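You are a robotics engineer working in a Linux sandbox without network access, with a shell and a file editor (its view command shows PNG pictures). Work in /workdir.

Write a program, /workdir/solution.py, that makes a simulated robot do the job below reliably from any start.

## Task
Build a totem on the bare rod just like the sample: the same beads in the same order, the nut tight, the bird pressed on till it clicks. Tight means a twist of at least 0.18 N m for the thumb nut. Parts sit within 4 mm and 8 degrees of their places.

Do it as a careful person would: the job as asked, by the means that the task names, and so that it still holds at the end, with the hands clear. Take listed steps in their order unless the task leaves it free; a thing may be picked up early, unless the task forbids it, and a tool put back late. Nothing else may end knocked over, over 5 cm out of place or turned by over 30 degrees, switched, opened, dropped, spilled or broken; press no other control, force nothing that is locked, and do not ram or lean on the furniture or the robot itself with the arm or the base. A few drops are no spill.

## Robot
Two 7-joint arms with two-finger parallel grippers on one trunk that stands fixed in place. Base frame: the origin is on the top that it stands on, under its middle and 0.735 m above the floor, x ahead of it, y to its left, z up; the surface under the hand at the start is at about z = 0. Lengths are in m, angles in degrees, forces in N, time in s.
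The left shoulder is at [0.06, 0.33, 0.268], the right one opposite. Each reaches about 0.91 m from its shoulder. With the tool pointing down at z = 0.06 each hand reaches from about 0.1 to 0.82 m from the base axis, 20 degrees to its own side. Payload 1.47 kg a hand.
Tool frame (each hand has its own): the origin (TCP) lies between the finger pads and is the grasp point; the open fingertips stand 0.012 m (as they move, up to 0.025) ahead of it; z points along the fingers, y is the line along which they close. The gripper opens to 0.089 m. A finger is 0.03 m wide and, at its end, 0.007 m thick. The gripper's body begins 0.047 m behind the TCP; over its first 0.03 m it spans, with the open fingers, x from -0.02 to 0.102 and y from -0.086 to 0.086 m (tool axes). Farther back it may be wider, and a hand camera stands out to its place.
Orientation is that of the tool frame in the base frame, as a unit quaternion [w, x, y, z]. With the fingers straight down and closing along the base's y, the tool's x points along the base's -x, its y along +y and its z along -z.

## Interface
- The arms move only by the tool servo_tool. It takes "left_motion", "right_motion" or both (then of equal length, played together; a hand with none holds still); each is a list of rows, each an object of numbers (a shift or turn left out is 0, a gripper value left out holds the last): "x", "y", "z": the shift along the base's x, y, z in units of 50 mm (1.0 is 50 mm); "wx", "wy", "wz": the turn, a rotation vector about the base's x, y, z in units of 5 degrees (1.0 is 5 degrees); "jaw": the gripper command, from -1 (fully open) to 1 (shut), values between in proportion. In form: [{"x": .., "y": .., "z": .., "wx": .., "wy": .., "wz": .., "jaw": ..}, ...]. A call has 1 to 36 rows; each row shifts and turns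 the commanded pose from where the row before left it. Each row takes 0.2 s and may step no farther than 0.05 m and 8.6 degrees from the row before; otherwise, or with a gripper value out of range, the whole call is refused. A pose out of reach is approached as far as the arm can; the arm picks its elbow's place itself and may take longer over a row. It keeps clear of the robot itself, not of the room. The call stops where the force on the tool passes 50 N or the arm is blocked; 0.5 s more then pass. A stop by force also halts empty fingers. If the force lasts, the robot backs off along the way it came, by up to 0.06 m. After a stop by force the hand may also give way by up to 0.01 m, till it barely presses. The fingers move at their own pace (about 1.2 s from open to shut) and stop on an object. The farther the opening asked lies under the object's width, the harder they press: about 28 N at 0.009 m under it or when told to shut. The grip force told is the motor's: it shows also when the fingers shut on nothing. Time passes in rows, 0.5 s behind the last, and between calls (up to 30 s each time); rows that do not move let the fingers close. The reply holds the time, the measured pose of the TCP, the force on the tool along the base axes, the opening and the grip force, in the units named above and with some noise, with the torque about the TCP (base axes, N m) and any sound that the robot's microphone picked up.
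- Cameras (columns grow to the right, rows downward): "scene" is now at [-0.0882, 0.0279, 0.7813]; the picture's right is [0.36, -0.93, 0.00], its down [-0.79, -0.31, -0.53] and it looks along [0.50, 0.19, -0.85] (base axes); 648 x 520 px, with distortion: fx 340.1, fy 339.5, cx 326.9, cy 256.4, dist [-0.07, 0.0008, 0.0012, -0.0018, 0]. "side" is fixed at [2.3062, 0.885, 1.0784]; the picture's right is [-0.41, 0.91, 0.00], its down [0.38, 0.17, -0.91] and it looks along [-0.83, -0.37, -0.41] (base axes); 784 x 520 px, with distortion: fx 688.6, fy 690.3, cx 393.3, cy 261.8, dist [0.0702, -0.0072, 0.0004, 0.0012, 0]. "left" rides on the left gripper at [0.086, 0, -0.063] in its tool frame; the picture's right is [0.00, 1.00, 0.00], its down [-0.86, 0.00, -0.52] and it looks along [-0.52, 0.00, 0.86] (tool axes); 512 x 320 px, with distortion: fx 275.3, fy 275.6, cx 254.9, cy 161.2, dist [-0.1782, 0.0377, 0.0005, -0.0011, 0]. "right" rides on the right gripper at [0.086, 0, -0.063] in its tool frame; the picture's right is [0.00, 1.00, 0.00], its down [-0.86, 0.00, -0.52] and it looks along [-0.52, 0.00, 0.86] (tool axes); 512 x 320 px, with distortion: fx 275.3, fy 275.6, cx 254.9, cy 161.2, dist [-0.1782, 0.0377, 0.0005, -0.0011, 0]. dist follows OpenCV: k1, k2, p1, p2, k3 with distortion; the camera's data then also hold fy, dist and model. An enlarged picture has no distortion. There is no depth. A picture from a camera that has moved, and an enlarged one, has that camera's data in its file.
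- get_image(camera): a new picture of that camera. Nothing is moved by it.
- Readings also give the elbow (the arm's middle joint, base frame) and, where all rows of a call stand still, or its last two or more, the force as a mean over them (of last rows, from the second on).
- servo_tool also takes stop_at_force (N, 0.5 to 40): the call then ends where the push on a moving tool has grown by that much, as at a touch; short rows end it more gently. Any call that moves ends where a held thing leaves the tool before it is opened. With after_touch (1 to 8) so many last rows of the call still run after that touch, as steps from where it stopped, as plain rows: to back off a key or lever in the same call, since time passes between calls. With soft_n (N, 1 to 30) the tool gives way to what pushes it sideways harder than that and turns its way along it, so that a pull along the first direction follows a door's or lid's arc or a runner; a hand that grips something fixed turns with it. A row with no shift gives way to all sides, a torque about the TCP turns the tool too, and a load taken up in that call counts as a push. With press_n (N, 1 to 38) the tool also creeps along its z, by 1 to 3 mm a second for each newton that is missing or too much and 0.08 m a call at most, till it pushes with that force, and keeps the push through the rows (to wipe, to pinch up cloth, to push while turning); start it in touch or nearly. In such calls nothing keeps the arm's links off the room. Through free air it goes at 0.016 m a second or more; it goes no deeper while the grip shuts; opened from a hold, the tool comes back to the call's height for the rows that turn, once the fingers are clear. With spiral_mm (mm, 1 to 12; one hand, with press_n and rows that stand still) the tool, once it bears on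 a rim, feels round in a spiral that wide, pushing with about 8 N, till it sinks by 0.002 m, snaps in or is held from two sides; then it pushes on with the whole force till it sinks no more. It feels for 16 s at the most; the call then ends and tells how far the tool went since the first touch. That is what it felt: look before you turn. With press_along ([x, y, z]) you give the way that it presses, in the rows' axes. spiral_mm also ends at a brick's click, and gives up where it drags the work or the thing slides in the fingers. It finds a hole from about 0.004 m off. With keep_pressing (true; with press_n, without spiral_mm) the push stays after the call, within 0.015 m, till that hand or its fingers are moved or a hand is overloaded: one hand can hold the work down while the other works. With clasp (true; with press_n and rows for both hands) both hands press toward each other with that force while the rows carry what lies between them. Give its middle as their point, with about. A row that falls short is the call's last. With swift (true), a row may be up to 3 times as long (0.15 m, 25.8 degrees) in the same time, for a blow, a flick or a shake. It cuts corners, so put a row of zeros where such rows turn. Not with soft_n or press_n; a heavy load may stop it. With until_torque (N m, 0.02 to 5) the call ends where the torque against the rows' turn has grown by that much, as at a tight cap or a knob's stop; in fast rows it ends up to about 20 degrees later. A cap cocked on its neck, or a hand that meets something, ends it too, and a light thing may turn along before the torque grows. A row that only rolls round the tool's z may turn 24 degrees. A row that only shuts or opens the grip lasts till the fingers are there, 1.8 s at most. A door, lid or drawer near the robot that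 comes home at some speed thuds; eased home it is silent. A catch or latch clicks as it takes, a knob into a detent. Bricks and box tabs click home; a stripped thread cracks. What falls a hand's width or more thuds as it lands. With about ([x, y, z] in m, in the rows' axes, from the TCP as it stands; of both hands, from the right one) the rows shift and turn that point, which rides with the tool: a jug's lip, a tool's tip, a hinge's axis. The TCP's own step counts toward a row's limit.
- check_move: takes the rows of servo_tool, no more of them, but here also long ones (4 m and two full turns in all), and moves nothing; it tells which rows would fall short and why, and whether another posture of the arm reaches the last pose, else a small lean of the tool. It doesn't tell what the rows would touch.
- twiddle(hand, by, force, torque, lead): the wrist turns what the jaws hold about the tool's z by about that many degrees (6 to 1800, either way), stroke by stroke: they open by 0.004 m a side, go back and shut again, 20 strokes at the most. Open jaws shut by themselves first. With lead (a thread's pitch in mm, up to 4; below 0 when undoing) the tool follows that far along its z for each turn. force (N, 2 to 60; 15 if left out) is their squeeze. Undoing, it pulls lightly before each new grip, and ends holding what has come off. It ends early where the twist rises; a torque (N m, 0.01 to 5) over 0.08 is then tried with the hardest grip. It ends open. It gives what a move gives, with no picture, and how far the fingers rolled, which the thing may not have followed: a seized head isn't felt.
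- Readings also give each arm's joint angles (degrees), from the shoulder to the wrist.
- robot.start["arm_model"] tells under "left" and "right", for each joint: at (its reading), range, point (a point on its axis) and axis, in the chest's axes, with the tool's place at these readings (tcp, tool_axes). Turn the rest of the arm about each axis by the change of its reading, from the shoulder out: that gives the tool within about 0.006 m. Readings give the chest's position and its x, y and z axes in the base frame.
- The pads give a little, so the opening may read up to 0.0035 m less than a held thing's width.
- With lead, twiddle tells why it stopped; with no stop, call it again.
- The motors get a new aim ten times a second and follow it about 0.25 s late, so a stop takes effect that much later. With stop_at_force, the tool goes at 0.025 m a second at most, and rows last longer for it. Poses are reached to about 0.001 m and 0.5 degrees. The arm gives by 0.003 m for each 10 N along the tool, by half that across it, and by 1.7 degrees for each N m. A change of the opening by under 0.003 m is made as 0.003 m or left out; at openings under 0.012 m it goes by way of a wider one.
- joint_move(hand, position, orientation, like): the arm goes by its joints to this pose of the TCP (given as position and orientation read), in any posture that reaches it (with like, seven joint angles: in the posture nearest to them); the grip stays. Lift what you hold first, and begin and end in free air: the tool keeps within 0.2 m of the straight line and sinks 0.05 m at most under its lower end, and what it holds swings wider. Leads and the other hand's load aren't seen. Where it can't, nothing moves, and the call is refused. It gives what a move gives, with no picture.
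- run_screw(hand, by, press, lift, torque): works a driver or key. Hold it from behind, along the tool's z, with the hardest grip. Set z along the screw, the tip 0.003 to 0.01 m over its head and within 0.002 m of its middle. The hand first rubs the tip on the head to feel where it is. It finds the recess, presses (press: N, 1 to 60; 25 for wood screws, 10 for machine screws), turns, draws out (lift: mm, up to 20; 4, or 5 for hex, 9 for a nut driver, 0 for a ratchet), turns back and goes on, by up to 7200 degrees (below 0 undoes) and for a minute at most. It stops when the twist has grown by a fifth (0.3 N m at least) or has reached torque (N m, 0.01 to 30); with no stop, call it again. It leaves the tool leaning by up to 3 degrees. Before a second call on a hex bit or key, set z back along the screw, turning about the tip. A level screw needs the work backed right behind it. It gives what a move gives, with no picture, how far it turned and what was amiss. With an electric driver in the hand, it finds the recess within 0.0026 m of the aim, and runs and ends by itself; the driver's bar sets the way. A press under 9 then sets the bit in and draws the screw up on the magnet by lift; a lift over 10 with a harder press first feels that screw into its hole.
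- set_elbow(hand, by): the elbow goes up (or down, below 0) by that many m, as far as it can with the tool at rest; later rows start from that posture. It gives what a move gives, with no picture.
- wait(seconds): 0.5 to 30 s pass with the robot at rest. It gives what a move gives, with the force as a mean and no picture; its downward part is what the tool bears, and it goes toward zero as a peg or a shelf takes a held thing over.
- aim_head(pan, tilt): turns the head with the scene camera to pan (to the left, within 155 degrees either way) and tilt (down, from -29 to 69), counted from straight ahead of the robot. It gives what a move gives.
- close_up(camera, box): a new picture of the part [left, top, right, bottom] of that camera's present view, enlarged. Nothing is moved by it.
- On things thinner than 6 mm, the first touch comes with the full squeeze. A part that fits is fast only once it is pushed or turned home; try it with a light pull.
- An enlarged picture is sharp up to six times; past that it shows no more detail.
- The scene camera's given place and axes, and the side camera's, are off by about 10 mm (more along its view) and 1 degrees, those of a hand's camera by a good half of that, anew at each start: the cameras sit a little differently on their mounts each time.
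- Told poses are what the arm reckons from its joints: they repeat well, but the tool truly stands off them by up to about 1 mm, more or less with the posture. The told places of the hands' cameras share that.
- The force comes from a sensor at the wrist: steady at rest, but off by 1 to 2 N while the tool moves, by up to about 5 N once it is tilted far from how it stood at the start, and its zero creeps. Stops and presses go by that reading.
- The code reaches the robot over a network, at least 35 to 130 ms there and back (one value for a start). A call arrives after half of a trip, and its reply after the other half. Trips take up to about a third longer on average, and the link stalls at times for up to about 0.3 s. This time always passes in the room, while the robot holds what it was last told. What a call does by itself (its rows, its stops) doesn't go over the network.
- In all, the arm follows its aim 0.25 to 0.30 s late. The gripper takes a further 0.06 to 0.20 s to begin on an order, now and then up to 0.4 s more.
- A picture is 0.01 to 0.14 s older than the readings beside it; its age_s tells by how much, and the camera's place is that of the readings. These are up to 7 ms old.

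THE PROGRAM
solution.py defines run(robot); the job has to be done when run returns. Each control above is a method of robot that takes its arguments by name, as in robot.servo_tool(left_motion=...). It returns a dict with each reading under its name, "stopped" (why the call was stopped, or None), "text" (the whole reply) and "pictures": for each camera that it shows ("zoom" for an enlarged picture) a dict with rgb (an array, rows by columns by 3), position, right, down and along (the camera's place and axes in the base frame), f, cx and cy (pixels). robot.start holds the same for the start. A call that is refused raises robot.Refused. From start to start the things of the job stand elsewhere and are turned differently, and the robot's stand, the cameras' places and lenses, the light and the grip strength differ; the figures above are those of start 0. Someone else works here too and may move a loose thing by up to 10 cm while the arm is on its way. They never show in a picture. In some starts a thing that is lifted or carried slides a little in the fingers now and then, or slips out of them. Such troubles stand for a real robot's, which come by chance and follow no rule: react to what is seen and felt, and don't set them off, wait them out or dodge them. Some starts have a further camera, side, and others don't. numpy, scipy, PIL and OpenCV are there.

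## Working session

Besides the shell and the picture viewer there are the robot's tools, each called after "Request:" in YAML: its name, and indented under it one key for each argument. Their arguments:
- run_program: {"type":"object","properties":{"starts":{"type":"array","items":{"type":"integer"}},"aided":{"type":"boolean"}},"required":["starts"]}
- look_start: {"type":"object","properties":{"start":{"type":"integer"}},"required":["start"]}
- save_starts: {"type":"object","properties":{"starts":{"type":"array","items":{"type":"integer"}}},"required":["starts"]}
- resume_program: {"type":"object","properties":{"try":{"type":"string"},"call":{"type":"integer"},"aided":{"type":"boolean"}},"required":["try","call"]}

Start 0 reads:
t: 0.0
left_position: [0.3326, 0.4179, 0.3586]
left_orientation: [0.0, 0.0, 1.0, 0.0]
left_wrist_force: [0.0, 0.0, 0.0]
left_ft_torque: [0.0, 0.0, 0.0]
left_opening: 0.0888
left_grasp_force: 0.1
left_joint angles: [53.6, -57.3, -37.9, 124.9, -32.1, 103.6, -157.6]
left_elbow: [-0.047, 0.529, 0.4609]
right_position: [0.5498, -0.3303, 0.2164]
right_orientation: [0.001, 0.001, 1.0, 0.0]
right_wrist_force: [0.0, 0.0, 0.0]
right_ft_torque: [0.0, 0.0, 0.0]
right_opening: 0.0888
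right_grasp_force: 0.1
right_joint angles: [104.6, -37.0, -89.4, 111.3, -38.9, 73.4, -151.7]
right_elbow: [0.1551, -0.4871, 0.5021]
chest position: [0.0, -0.0, 0.2679]
chest axes: [[1.0, 0.0, 0.0], [0.0, 1.0, 0.0], [0.0, 0.0, 1.0]]
head pan, tilt: [21.2, 57.9]
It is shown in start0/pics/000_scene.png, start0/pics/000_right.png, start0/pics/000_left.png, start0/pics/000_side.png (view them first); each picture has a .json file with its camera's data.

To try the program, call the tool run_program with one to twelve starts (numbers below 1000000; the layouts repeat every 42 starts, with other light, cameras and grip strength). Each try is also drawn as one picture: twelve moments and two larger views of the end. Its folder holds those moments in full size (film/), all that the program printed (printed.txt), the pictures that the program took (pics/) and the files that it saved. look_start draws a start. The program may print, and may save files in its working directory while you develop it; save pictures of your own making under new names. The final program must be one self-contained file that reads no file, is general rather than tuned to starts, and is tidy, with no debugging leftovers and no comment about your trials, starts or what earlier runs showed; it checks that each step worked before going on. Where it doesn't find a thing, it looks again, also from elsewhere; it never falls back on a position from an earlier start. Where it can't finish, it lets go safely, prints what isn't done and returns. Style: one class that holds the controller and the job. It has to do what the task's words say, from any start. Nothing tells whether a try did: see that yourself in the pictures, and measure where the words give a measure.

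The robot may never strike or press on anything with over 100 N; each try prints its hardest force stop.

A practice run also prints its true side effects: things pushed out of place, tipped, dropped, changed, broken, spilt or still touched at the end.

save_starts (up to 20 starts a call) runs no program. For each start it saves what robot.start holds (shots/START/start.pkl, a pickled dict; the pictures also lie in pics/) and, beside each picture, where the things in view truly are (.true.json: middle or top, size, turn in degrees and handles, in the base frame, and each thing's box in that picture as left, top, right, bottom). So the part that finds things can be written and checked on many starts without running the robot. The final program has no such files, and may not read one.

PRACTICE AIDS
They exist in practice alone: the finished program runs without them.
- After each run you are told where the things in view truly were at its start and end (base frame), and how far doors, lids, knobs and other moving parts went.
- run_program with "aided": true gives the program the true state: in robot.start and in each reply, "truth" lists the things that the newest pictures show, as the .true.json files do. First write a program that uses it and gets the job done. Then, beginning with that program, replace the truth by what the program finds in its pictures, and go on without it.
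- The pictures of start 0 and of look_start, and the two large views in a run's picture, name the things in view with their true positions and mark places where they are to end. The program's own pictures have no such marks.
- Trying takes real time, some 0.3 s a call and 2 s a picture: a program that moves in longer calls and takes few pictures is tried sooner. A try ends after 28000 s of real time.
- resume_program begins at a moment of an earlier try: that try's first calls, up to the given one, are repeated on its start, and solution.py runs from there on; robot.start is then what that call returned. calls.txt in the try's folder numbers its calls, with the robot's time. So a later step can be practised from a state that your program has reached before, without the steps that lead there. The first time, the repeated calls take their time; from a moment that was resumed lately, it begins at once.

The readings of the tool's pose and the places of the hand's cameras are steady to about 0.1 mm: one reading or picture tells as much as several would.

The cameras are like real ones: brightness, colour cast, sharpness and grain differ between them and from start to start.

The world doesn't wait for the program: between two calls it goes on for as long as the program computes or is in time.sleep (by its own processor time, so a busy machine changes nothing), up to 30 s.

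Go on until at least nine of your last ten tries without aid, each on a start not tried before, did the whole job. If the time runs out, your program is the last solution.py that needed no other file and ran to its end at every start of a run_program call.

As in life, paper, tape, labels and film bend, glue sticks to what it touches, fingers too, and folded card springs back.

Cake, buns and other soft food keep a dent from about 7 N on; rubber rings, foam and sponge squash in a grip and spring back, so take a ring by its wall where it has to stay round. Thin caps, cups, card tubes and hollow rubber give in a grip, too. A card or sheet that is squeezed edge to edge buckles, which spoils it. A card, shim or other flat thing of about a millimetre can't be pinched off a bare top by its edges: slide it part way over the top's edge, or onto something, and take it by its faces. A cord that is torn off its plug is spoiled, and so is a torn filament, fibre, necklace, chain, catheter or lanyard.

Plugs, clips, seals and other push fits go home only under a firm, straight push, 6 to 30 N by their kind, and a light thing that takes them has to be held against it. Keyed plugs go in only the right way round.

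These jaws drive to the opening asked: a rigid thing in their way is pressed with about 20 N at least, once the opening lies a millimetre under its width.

```bash
cd /workdir; ls -laR . | head -50; for f in start0/pics/*.json; do echo $f; cat $f; echo; done; nproc; free -g; python3 -c "import cv2, scipy, numpy; print(cv2.__version__, scipy.__version__, numpy.__version__)"; pip list 2>/dev/null | head -80
```

```text
.:
total 16
drwxr-xr-x  4 agent agent 4096 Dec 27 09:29 .
drwxr-xr-x 22 root  root  4096 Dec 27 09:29 ..
drwxr-xr-x  2 agent agent 4096 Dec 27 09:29 pics
drwxr-xr-x  3 agent agent 4096 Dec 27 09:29 start0

./pics:
total 8
drwxr-xr-x 2 agent agent 4096 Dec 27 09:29 .
drwxr-xr-x 4 agent agent 4096 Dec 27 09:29 ..

./start0:
total 12
drwxr-xr-x 3 agent agent 4096 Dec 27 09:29 .
drwxr-xr-x 4 agent agent 4096 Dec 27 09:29 ..
drwxr-xr-x 2 agent agent 4096 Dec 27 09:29 pics

./start0/pics:
total 1428
drwxr-xr-x 2 agent agent   4096 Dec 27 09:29 .
drwxr-xr-x 3 agent agent   4096 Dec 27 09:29 ..
-rw-r--r-- 1 agent agent    275 Jan  1  1970 000_left.json
-rw-r--r-- 1 agent agent 210854 Jan  1  1970 000_left.png
-rw-r--r-- 1 agent agent    277 Jan  1  1970 000_right.json
-rw-r--r-- 1 agent agent 188497 Jan  1  1970 000_right.png
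-rw-r--r-- 1 agent agent    275 Jan  1  1970 000_scene.json
-rw-r--r-- 1 agent agent 458443 Jan  1  1970 000_scene.png
-rw-r--r-- 1 agent agent    273 Jan  1  1970 000_side.json
-rw-r--r-- 1 agent agent 569954 Jan  1  1970 000_side.png
start0/pics/000_left.json
{"position": [0.2471, 0.4176, 0.4223], "right": [0.001, 1.0, -0.0013], "down": [0.8557, -0.0002, 0.5174], "along": [0.5174, -0.0017, -0.8557], "f": 275.3, "cx": 254.9, "cy": 161.2, "fy": 275.6, "dist": [-0.1782, 0.0377, 0.0005, -0.0011, 0], "model": "radial", "age_s": 0.033}
start0/pics/000_right.json
{"position": [0.4636, -0.3301, 0.2789], "right": [0.0027, 1.0, -0.0005], "down": [0.8547, -0.0021, 0.5192], "along": [0.5192, -0.0019, -0.8547], "f": 275.3, "cx": 254.9, "cy": 161.2, "fy": 275.6, "dist": [-0.1782, 0.0377, 0.0005, -0.0011, 0], "model": "radial", "age_s": 0.051}
start0/pics/000_scene.json
{"position": [-0.0882, 0.0279, 0.7813], "right": [0.3623, -0.9321, 0.0], "down": [-0.7896, -0.3069, -0.5314], "along": [0.4953, 0.1925, -0.8471], "f": 340.1, "cx": 326.9, "cy": 256.4, "fy": 339.5, "dist": [-0.07, 0.0008, 0.0012, -0.0018, 0], "model": "radial", "age_s": 0.03}
start0/pics/000_side.json
{"position": [2.3062, 0.885, 1.0784], "right": [-0.405, 0.9143, 0.0], "down": [0.378, 0.1674, -0.9106], "along": [-0.8326, -0.3687, -0.4134], "f": 688.6, "cx": 393.3, "cy": 261.8, "fy": 690.3, "dist": [0.0702, -0.0072, 0.0004, 0.0012, 0], "model": "radial", "age_s": 0.076}
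2
               total        used        free      shared  buff/cache   available
Mem:               3           0           3           0           0           3
Swap:              0           0           0
4.12.0 1.16.1 2.3.5
```

View /workdir/start0/pics/000_scene.png

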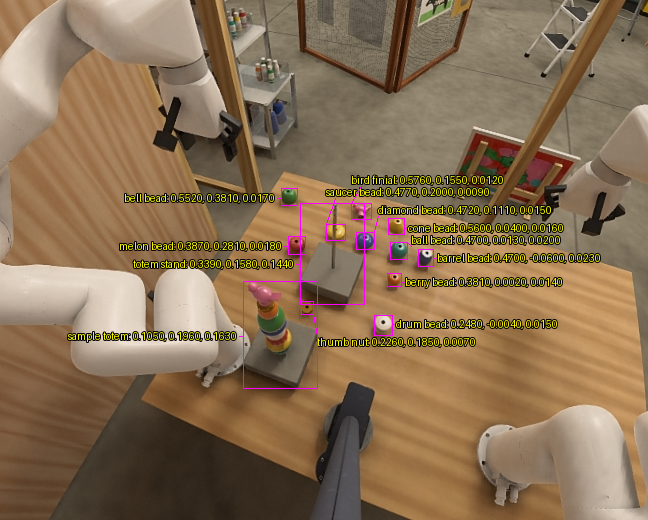

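View /workdir/start0/pics/000_right.png

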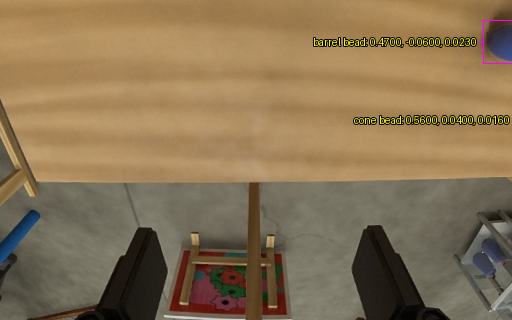

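View /workdir/start0/pics/000_left.png

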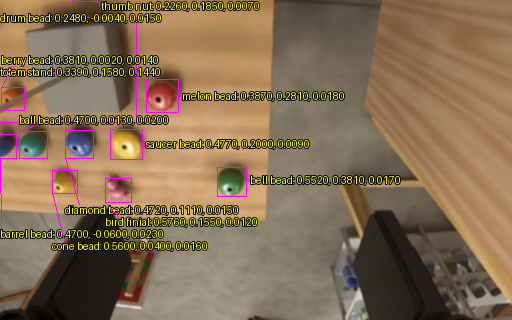

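View /workdir/start0/pics/000_side.png

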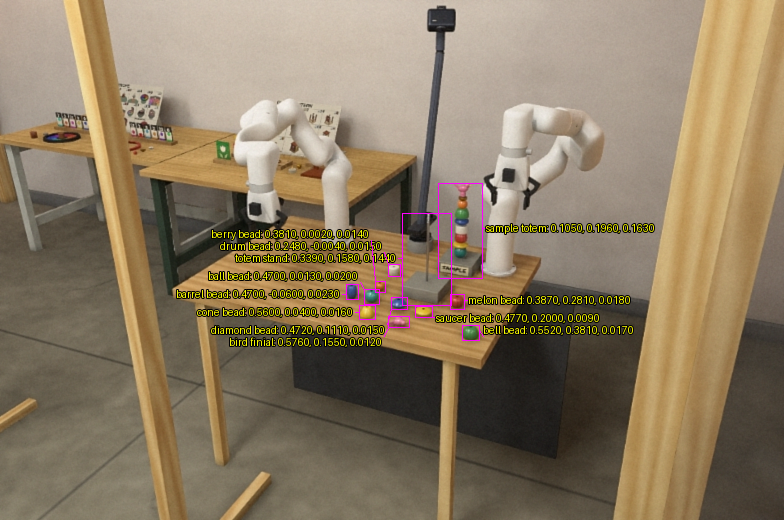

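Request:
save_starts:
  starts: [0,1,2,3,4,5,6,7,8,9,10,11,12,13,14,15,16,17,18,19]

```text
shots/0: start.pkl, pics/000_scene.true.json, pics/000_right.true.json, pics/000_left.true.json, pics/000_side.true.json
shots/1: start.pkl, pics/000_scene.true.json, pics/000_right.true.json, pics/000_left.true.json, pics/000_side.true.json
shots/2: start.pkl, pics/000_scene.true.json, pics/000_right.true.json, pics/000_left.true.json, pics/000_side.true.json
shots/3: start.pkl, pics/000_scene.true.json, pics/000_right.true.json, pics/000_left.true.json, pics/000_side.true.json
shots/4: start.pkl, pics/000_scene.true.json, pics/000_right.true.json, pics/000_left.true.json, pics/000_side.true.json
shots/5: start.pkl, pics/000_scene.true.json, pics/000_right.true.json, pics/000_left.true.json, pics/000_side.true.json
shots/6: start.pkl, pics/000_scene.true.json, pics/000_right.true.json, pics/000_left.true.json, pics/000_side.true.json
shots/7: start.pkl, pics/000_scene.true.json, pics/000_right.true.json, pics/000_left.true.json, pics/000_side.true.json
shots/8: start.pkl, pics/000_scene.true.json, pics/000_right.true.json, pics/000_left.true.json, pics/000_side.true.json
shots/9: start.pkl, pics/000_scene.true.json, pics/000_right.true.json, pics/000_left.true.json, pics/000_side.true.json
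shots/10: start.pkl, pics/000_scene.true.json, pics/000_right.true.json, pics/000_left.true.json, pics/000_side.true.json
shots/11: start.pkl, pics/000_scene.true.json, pics/000_right.true.json, pics/000_left.true.json, pics/000_side.true.json
shots/12: start.pkl, pics/000_scene.true.json, pics/000_right.true.json, pics/000_left.true.json, pics/000_side.true.json
shots/13: start.pkl, pics/000_scene.true.json, pics/000_right.true.json, pics/000_left.true.json, pics/000_side.true.json
shots/14: start.pkl, pics/000_scene.true.json, pics/000_right.true.json, pics/000_left.true.json, pics/000_side.true.json
shots/15: start.pkl, pics/000_scene.true.json, pics/000_right.true.json, pics/000_left.true.json, pics/000_side.true.json
shots/16: start.pkl, pics/000_scene.true.json, pics/000_right.true.json, pics/000_left.true.json, pics/000_side.true.json
shots/17: start.pkl, pics/000_scene.true.json, pics/000_right.true.json, pics/000_left.true.json, pics/000_side.true.json
shots/18: start.pkl, pics/000_scene.true.json, pics/000_right.true.json, pics/000_left.true.json, pics/000_side.true.json
shots/19: start.pkl, pics/000_scene.true.json, pics/000_right.true.json, pics/000_left.true.json, pics/000_side.true.json
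```

Request:
save_starts:
  starts: [20,21,22,23,24,25,26,27,28,29,30,31,32,33,34,35,36,37,38,39]

```text
shots/20: start.pkl, pics/000_scene.true.json, pics/000_right.true.json, pics/000_left.true.json, pics/000_side.true.json
shots/21: start.pkl, pics/000_scene.true.json, pics/000_right.true.json, pics/000_left.true.json, pics/000_side.true.json
shots/22: start.pkl, pics/000_scene.true.json, pics/000_right.true.json, pics/000_left.true.json, pics/000_side.true.json
shots/23: start.pkl, pics/000_scene.true.json, pics/000_right.true.json, pics/000_left.true.json, pics/000_side.true.json
shots/24: start.pkl, pics/000_scene.true.json, pics/000_right.true.json, pics/000_left.true.json, pics/000_side.true.json
shots/25: start.pkl, pics/000_scene.true.json, pics/000_right.true.json, pics/000_left.true.json, pics/000_side.true.json
shots/26: start.pkl, pics/000_scene.true.json, pics/000_right.true.json, pics/000_left.true.json, pics/000_side.true.json
shots/27: start.pkl, pics/000_scene.true.json, pics/000_right.true.json, pics/000_left.true.json, pics/000_side.true.json
shots/28: start.pkl, pics/000_scene.true.json, pics/000_right.true.json, pics/000_left.true.json, pics/000_side.true.json
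shots/29: start.pkl, pics/000_scene.true.json, pics/000_right.true.json, pics/000_left.true.json, pics/000_side.true.json
shots/30: start.pkl, pics/000_scene.true.json, pics/000_right.true.json, pics/000_left.true.json, pics/000_side.true.json
shots/31: start.pkl, pics/000_scene.true.json, pics/000_right.true.json, pics/000_left.true.json, pics/000_side.true.json
shots/32: start.pkl, pics/000_scene.true.json, pics/000_right.true.json, pics/000_left.true.json, pics/000_side.true.json
shots/33: start.pkl, pics/000_scene.true.json, pics/000_right.true.json, pics/000_left.true.json, pics/000_side.true.json
shots/34: start.pkl, pics/000_scene.true.json, pics/000_right.true.json, pics/000_left.true.json, pics/000_side.true.json
shots/35: start.pkl, pics/000_scene.true.json, pics/000_right.true.json, pics/000_left.true.json, pics/000_side.true.json
shots/36: start.pkl, pics/000_scene.true.json, pics/000_right.true.json, pics/000_left.true.json, pics/000_side.true.json
shots/37: start.pkl, pics/000_scene.true.json, pics/000_right.true.json, pics/000_left.true.json, pics/000_side.true.json
shots/38: start.pkl, pics/000_scene.true.json, pics/000_right.true.json, pics/000_left.true.json, pics/000_side.true.json
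shots/39: start.pkl, pics/000_scene.true.json, pics/000_right.true.json, pics/000_left.true.json, pics/000_side.true.json
```

```bash
cd /workdir; ls -R shots/0; cat shots/0/pics/000_scene.true.json; echo; python3 -c "
import pickle
d=pickle.load(open('shots/0/start.pkl','rb'))
for k,v in d.items():
    if k=='pictures':
        for c,p in v.items(): print(c,{a:(b if a!='rgb' else b.shape) for a,b in p.items()})
    else: print(k,repr(v))
"
```

```text
shots/0:
pics
start.pkl

shots/0/pics:
000_left.json
000_left.png
000_left.true.json
000_right.json
000_right.png
000_right.true.json
000_scene.json
000_scene.png
000_scene.true.json
000_side.json
000_side.png
000_side.true.json
{"time_s": 0.0, "things": [{"name": "totem stand", "centre": [0.339, 0.158, 0.144], "size": [0.13, 0.13, 0.288], "yaw": -91.0, "tilt": 0, "foot_top_z": [0.0, 0.288], "box": [300, 203, 364, 304]}, {"name": "ball bead", "centre": [0.47, 0.013, 0.02], "size": [0.048, 0.048, 0.04], "yaw": 29.0, "tilt": 0, "foot_top_z": [0.0, 0.04], "box": [390, 242, 407, 259]}, {"name": "saucer bead", "centre": [0.477, 0.2, 0.009], "size": [0.056, 0.056, 0.018], "yaw": 7.0, "tilt": 0, "foot_top_z": [0.0, 0.018], "box": [326, 224, 345, 240]}, {"name": "melon bead", "centre": [0.387, 0.281, 0.018], "size": [0.047, 0.047, 0.036], "yaw": 13.0, "tilt": 0, "foot_top_z": [0.0, 0.036], "box": [288, 236, 305, 254]}, {"name": "drum bead", "centre": [0.248, -0.004, 0.015], "size": [0.041, 0.041, 0.03], "yaw": -17.0, "tilt": 0, "foot_top_z": [0.0, 0.03], "box": [374, 315, 392, 335]}, {"name": "diamond bead", "centre": [0.472, 0.111, 0.015], "size": [0.052, 0.052, 0.03], "yaw": -104.0, "tilt": 0, "foot_top_z": [0.0, 0.03], "box": [356, 232, 374, 249]}, {"name": "bell bead", "centre": [0.552, 0.381, 0.017], "size": [0.052, 0.052,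 0.034], "yaw": 34.0, "tilt": 0, "foot_top_z": [0.0, 0.034], "box": [281, 188, 297, 205]}, {"name": "berry bead", "centre": [0.381, 0.002, 0.014], "size": [0.036, 0.036, 0.027], "yaw": -138.0, "tilt": 0, "foot_top_z": [0.0, 0.027], "box": [387, 273, 401, 286]}, {"name": "thumb nut", "centre": [0.226, 0.185, 0.007], "size": [0.03, 0.03, 0.014], "yaw": -20.0, "tilt": 0, "foot_top_z": [0.0, 0.014], "box": [301, 301, 313, 314]}, {"name": "bird finial", "centre": [0.576, 0.155, 0.012], "size": [0.062, 0.026, 0.048], "yaw": 113.0, "tilt": 84, "foot_top_z": [-0.009, 0.033], "box": [351, 203, 371, 219]}, {"name": "barrel bead", "centre": [0.47, -0.06, 0.023], "size": [0.038, 0.038, 0.046], "yaw": 90.0, "tilt": 0, "foot_top_z": [0.0, 0.046], "box": [418, 249, 433, 266]}, {"name": "cone bead", "centre": [0.56, 0.04, 0.016], "size": [0.048, 0.048, 0.031], "yaw": 90.0, "tilt": 0, "foot_top_z": [0.0, 0.031], "box": [388, 218, 404, 234]}, {"name": "sample totem", "centre": [0.105, 0.196, 0.163], "size": [0.13, 0.13, 0.326], "yaw": 91.0, "tilt": 0, "foot_top_z": [0.0, 0.326], "box": [243, 281, 317, 388]}]}
stopped None
text 't: 0.0\nleft_position: [0.3326, 0.4179, 0.3586]\nleft_orientation: [0.0, 0.0, 1.0, 0.0]\nleft_wrist_force: [0.0, 0.0, 0.0]\nleft_ft_torque: [0.0, 0.0, 0.0]\nleft_opening: 0.0888\nleft_grasp_force: 0.1\nleft_joint angles: [53.6, -57.3, -37.9, 124.9, -32.1, 103.6, -157.6]\nleft_elbow: [-0.047, 0.529, 0.4609]\nright_position: [0.5498, -0.3303, 0.2164]\nright_orientation: [0.001, 0.001, 1.0, 0.0]\nright_wrist_force: [0.0, 0.0, 0.0]\nright_ft_torque: [0.0, 0.0, 0.0]\nright_opening: 0.0888\nright_grasp_force: 0.1\nright_joint angles: [104.6, -37.0, -89.4, 111.3, -38.9, 73.4, -151.7]\nright_elbow: [0.1551, -0.4871, 0.5021]\nchest position: [0.0, -0.0, 0.2679]\nchest axes: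 [[1.0, 0.0, 0.0], [0.0, 1.0, 0.0], [0.0, 0.0, 1.0]]\nhead pan, tilt: [21.2, 57.9]'
t 0.0
left_position [0.3326, 0.4179, 0.3586]
left_orientation [0.0, 0.0, 1.0, 0.0]
left_wrist_force [0.0, 0.0, 0.0]
left_ft_torque [0.0, 0.0, 0.0]
left_opening 0.0888
left_grasp_force 0.1
left_joint angles [53.6, -57.3, -37.9, 124.9, -32.1, 103.6, -157.6]
left_elbow [-0.047, 0.529, 0.4609]
right_position [0.5498, -0.3303, 0.2164]
right_orientation [0.001, 0.001, 1.0, 0.0]
right_wrist_force [0.0, 0.0, 0.0]
right_ft_torque [0.0, 0.0, 0.0]
right_opening 0.0888
right_grasp_force 0.1
right_joint angles [104.6, -37.0, -89.4, 111.3, -38.9, 73.4, -151.7]
right_elbow [0.1551, -0.4871, 0.5021]
chest position [0.0, -0.0, 0.2679]
chest axes [[1.0, 0.0, 0.0], [0.0, 1.0, 0.0], [0.0, 0.0, 1.0]]
head pan, tilt [21.2, 57.9]
scene {'position': array([-0.0882,  0.0279,  0.7813]), 'right': array([ 0.3623, -0.9321,  0.    ]), 'down': array([-0.7896, -0.3069, -0.5314]), 'along': array([ 0.4953,  0.1925, -0.8471]), 'f': 340.1, 'cx': 326.9, 'cy': 256.4, 'fy': 339.5, 'dist': array([-0.07  ,  0.0008,  0.0012, -0.0018,  0.    ]), 'model': 'radial', 'age_s': 0.03, 'rgb': (520, 648, 3)}
right {'position': array([ 0.4636, -0.3301,  0.2789]), 'right': array([ 2.7e-03,  1.0e+00, -5.0e-04]), 'down': array([ 0.8547, -0.0021,  0.5192]), 'along': array([ 0.5192, -0.0019, -0.8547]), 'f': 275.3, 'cx': 254.9, 'cy': 161.2, 'fy': 275.6, 'dist': array([-0.1782,  0.0377,  0.0005, -0.0011,  0.    ]), 'model': 'radial', 'age_s': 0.051, 'rgb': (320, 512, 3)}
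left {'position': array([0.2471, 0.4176, 0.4223]), 'right': array([ 0.001 ,  1.    , -0.0013]), 'down': array([ 8.557e-01, -2.000e-04,  5.174e-01]), 'along': array([ 0.5174, -0.0017, -0.8557]), 'f': 275.3, 'cx': 254.9, 'cy': 161.2, 'fy': 275.6, 'dist': array([-0.1782,  0.0377,  0.0005, -0.0011,  0.    ]), 'model': 'radial', 'age_s': 0.033, 'rgb': (320, 512, 3)}
side {'position': array([2.3062, 0.885 , 1.0784]), 'right': array([-0.405 ,  0.9143,  0.    ]), 'down': array([ 0.378 ,  0.1674, -0.9106]), 'along': array([-0.8326, -0.3687, -0.4134]), 'f': 688.6, 'cx': 393.3, 'cy': 261.8, 'fy': 690.3, 'dist': array([ 0.0702, -0.0072,  0.0004,  0.0012,  0.    ]), 'model': 'radial', 'age_s': 0.076, 'rgb': (520, 784, 3)}
arm_model {'left': {'at': [53.58, -57.27, -37.93, 124.9, -32.08, 103.6, -157.63], 'range': [[-175.0, 175.0], [-116.0, 118.0], [-175.0, 175.0], [-3.0, 181.0], [-175.0, 175.0], [-95.0, 178.0], [-175.0, 175.0]], 'point': [[0.06, 0.33, 0.0], [0.06, 0.33, 0.0], [-0.0863, 0.5283, 0.1585], [-0.0471, 0.5295, 0.1933], [0.2623, 0.4469, 0.3375], [0.2623, 0.4469, 0.3375], [0.3325, 0.4179, 0.2405]], 'axis': [[0.0, 0.0, -1.0], [0.8046, 0.5938, 0.0], [0.4995, -0.6769, -0.5407], [0.4374, 0.7358, -0.517], [-0.8991, 0.3695, -0.2348], [0.3803, 0.9249, -0.0009], [0.0006, 0.0007, 1.0]], 'slides': [False, False, False, False, False, False, False], 'tcp': [0.3324, 0.4178, 0.0907], 'tool_axes': [[-1.0, -0.0003, 0.0006], [-0.0003, 1.0, -0.0007], [-0.0006, -0.0007, -1.0]]}, 'right': {'at': [104.59, -37.0, -89.39, 111.27, -38.93, 73.45, -151.67], 'range': [[-175.0, 175.0], [-116.0, 118.0], [-175.0, 175.0], [-3.0, 181.0], [-175.0, 175.0], [-95.0, 178.0], [-175.0, 175.0]], 'point': [[0.06, -0.33, 0.0], [0.06, -0.33, 0.0], [0.1044, -0.5007, 0.234], [0.1551, -0.487, 0.2344], [0.4825, -0.3664, 0.195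], [0.4825, -0.3664, 0.195], [0.5496, -0.3304, 0.0981]], 'axis': [[0.0, 0.0, 1.0], [-0.9678, -0.2519, 0.0], [0.1516, -0.5825, 0.7986], [-0.2114, 0.7701, 0.6018], [0.8448, 0.4537, -0.2838], [-0.4734, 0.8809, -0.0009], [0.0014, -0.0002, -1.0]], 'slides': [False, False, False, False, False, False, False], 'tcp': [0.5499, -0.3304, -0.0517], 'tool_axes': [[-1.0, 0.0014, -0.0014], [0.0014, 1.0, -0.0002], [0.0014, -0.0002, -1.0]]}}
```

Request:
save_starts:
  starts: [40,41,42,43,44,84]

```text
shots/40: start.pkl, pics/000_scene.true.json, pics/000_right.true.json, pics/000_left.true.json, pics/000_side.true.json
shots/41: start.pkl, pics/000_scene.true.json, pics/000_right.true.json, pics/000_left.true.json, pics/000_side.true.json
shots/42: start.pkl, pics/000_scene.true.json, pics/000_right.true.json, pics/000_left.true.json, pics/000_side.true.json
shots/43: start.pkl, pics/000_scene.true.json, pics/000_right.true.json, pics/000_left.true.json, pics/000_side.true.json
shots/44: start.pkl, pics/000_scene.true.json, pics/000_right.true.json, pics/000_left.true.json, pics/000_side.true.json
shots/84: start.pkl, pics/000_scene.true.json, pics/000_right.true.json, pics/000_left.true.json, pics/000_side.true.json
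```

```bash
cd /workdir; cat > /tmp/summ.py <<'E'
import json,glob,pickle,sys
import numpy as np
def things(s):
    T={}
    for f in glob.glob(f'/workdir/shots/{s}/pics/*.true.json'):
        for t in json.load(open(f))['things']: T[t['name']]=t
    return T
if __name__=='__main__':
  for s in range(40):
    T=things(s)
    d=pickle.load(open(f'/workdir/shots/{s}/start.pkl','rb'))
    print('START',s,list(d['pictures']),d['left_position'],d['right_position'],d['head pan, tilt'],d['chest position'])
    for n,t in sorted(T.items()):
        if s<6 or 'bead' not in n: print('   ',n,t['centre'],t['size'],t['yaw'],t['tilt'],t['foot_top_z'])
E
python3 /tmp/summ.py
```

```text
START 0 ['scene', 'right', 'left', 'side'] [0.3326, 0.4179, 0.3586] [0.5498, -0.3303, 0.2164] [21.2, 57.9] [0.0, -0.0, 0.2679]
    ball bead [0.47, 0.013, 0.02] [0.048, 0.048, 0.04] 29.0 0 [0.0, 0.04]
    barrel bead [0.47, -0.06, 0.023] [0.038, 0.038, 0.046] 90.0 0 [0.0, 0.046]
    bell bead [0.552, 0.381, 0.017] [0.052, 0.052, 0.034] 34.0 0 [0.0, 0.034]
    berry bead [0.381, 0.002, 0.014] [0.036, 0.036, 0.027] -138.0 0 [0.0, 0.027]
    bird finial [0.576, 0.155, 0.012] [0.062, 0.026, 0.048] 113.0 84 [-0.009, 0.033]
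    cone bead [0.56, 0.04, 0.016] [0.048, 0.048, 0.031] 90.0 0 [0.0, 0.031]
    diamond bead [0.472, 0.111, 0.015] [0.052, 0.052, 0.03] -104.0 0 [0.0, 0.03]
    drum bead [0.248, -0.004, 0.015] [0.041, 0.041, 0.03] -17.0 0 [0.0, 0.03]
    melon bead [0.387, 0.281, 0.018] [0.047, 0.047, 0.036] 13.0 0 [0.0, 0.036]
    sample totem [0.105, 0.196, 0.163] [0.13, 0.13, 0.326] 91.0 0 [0.0, 0.326]
    saucer bead [0.477, 0.2, 0.009] [0.056, 0.056, 0.018] 7.0 0 [0.0, 0.018]
    thumb nut [0.226, 0.185, 0.007] [0.03, 0.03, 0.014] -20.0 0 [0.0, 0.014]
    totem stand [0.339, 0.158, 0.144] [0.13, 0.13, 0.288] -91.0 0 [0.0, 0.288]Traceback (most recent call last):
  File "/tmp/summ.py", line 12, in <module>
    print('START',s,list(d['pictures']),d['left_position'],d['right_position'],d['head pan, tilt'],d['chest position'])
                                                                               ~^^^^^^^^^^^^^^^^^^
KeyError: 'head pan, tilt'
```

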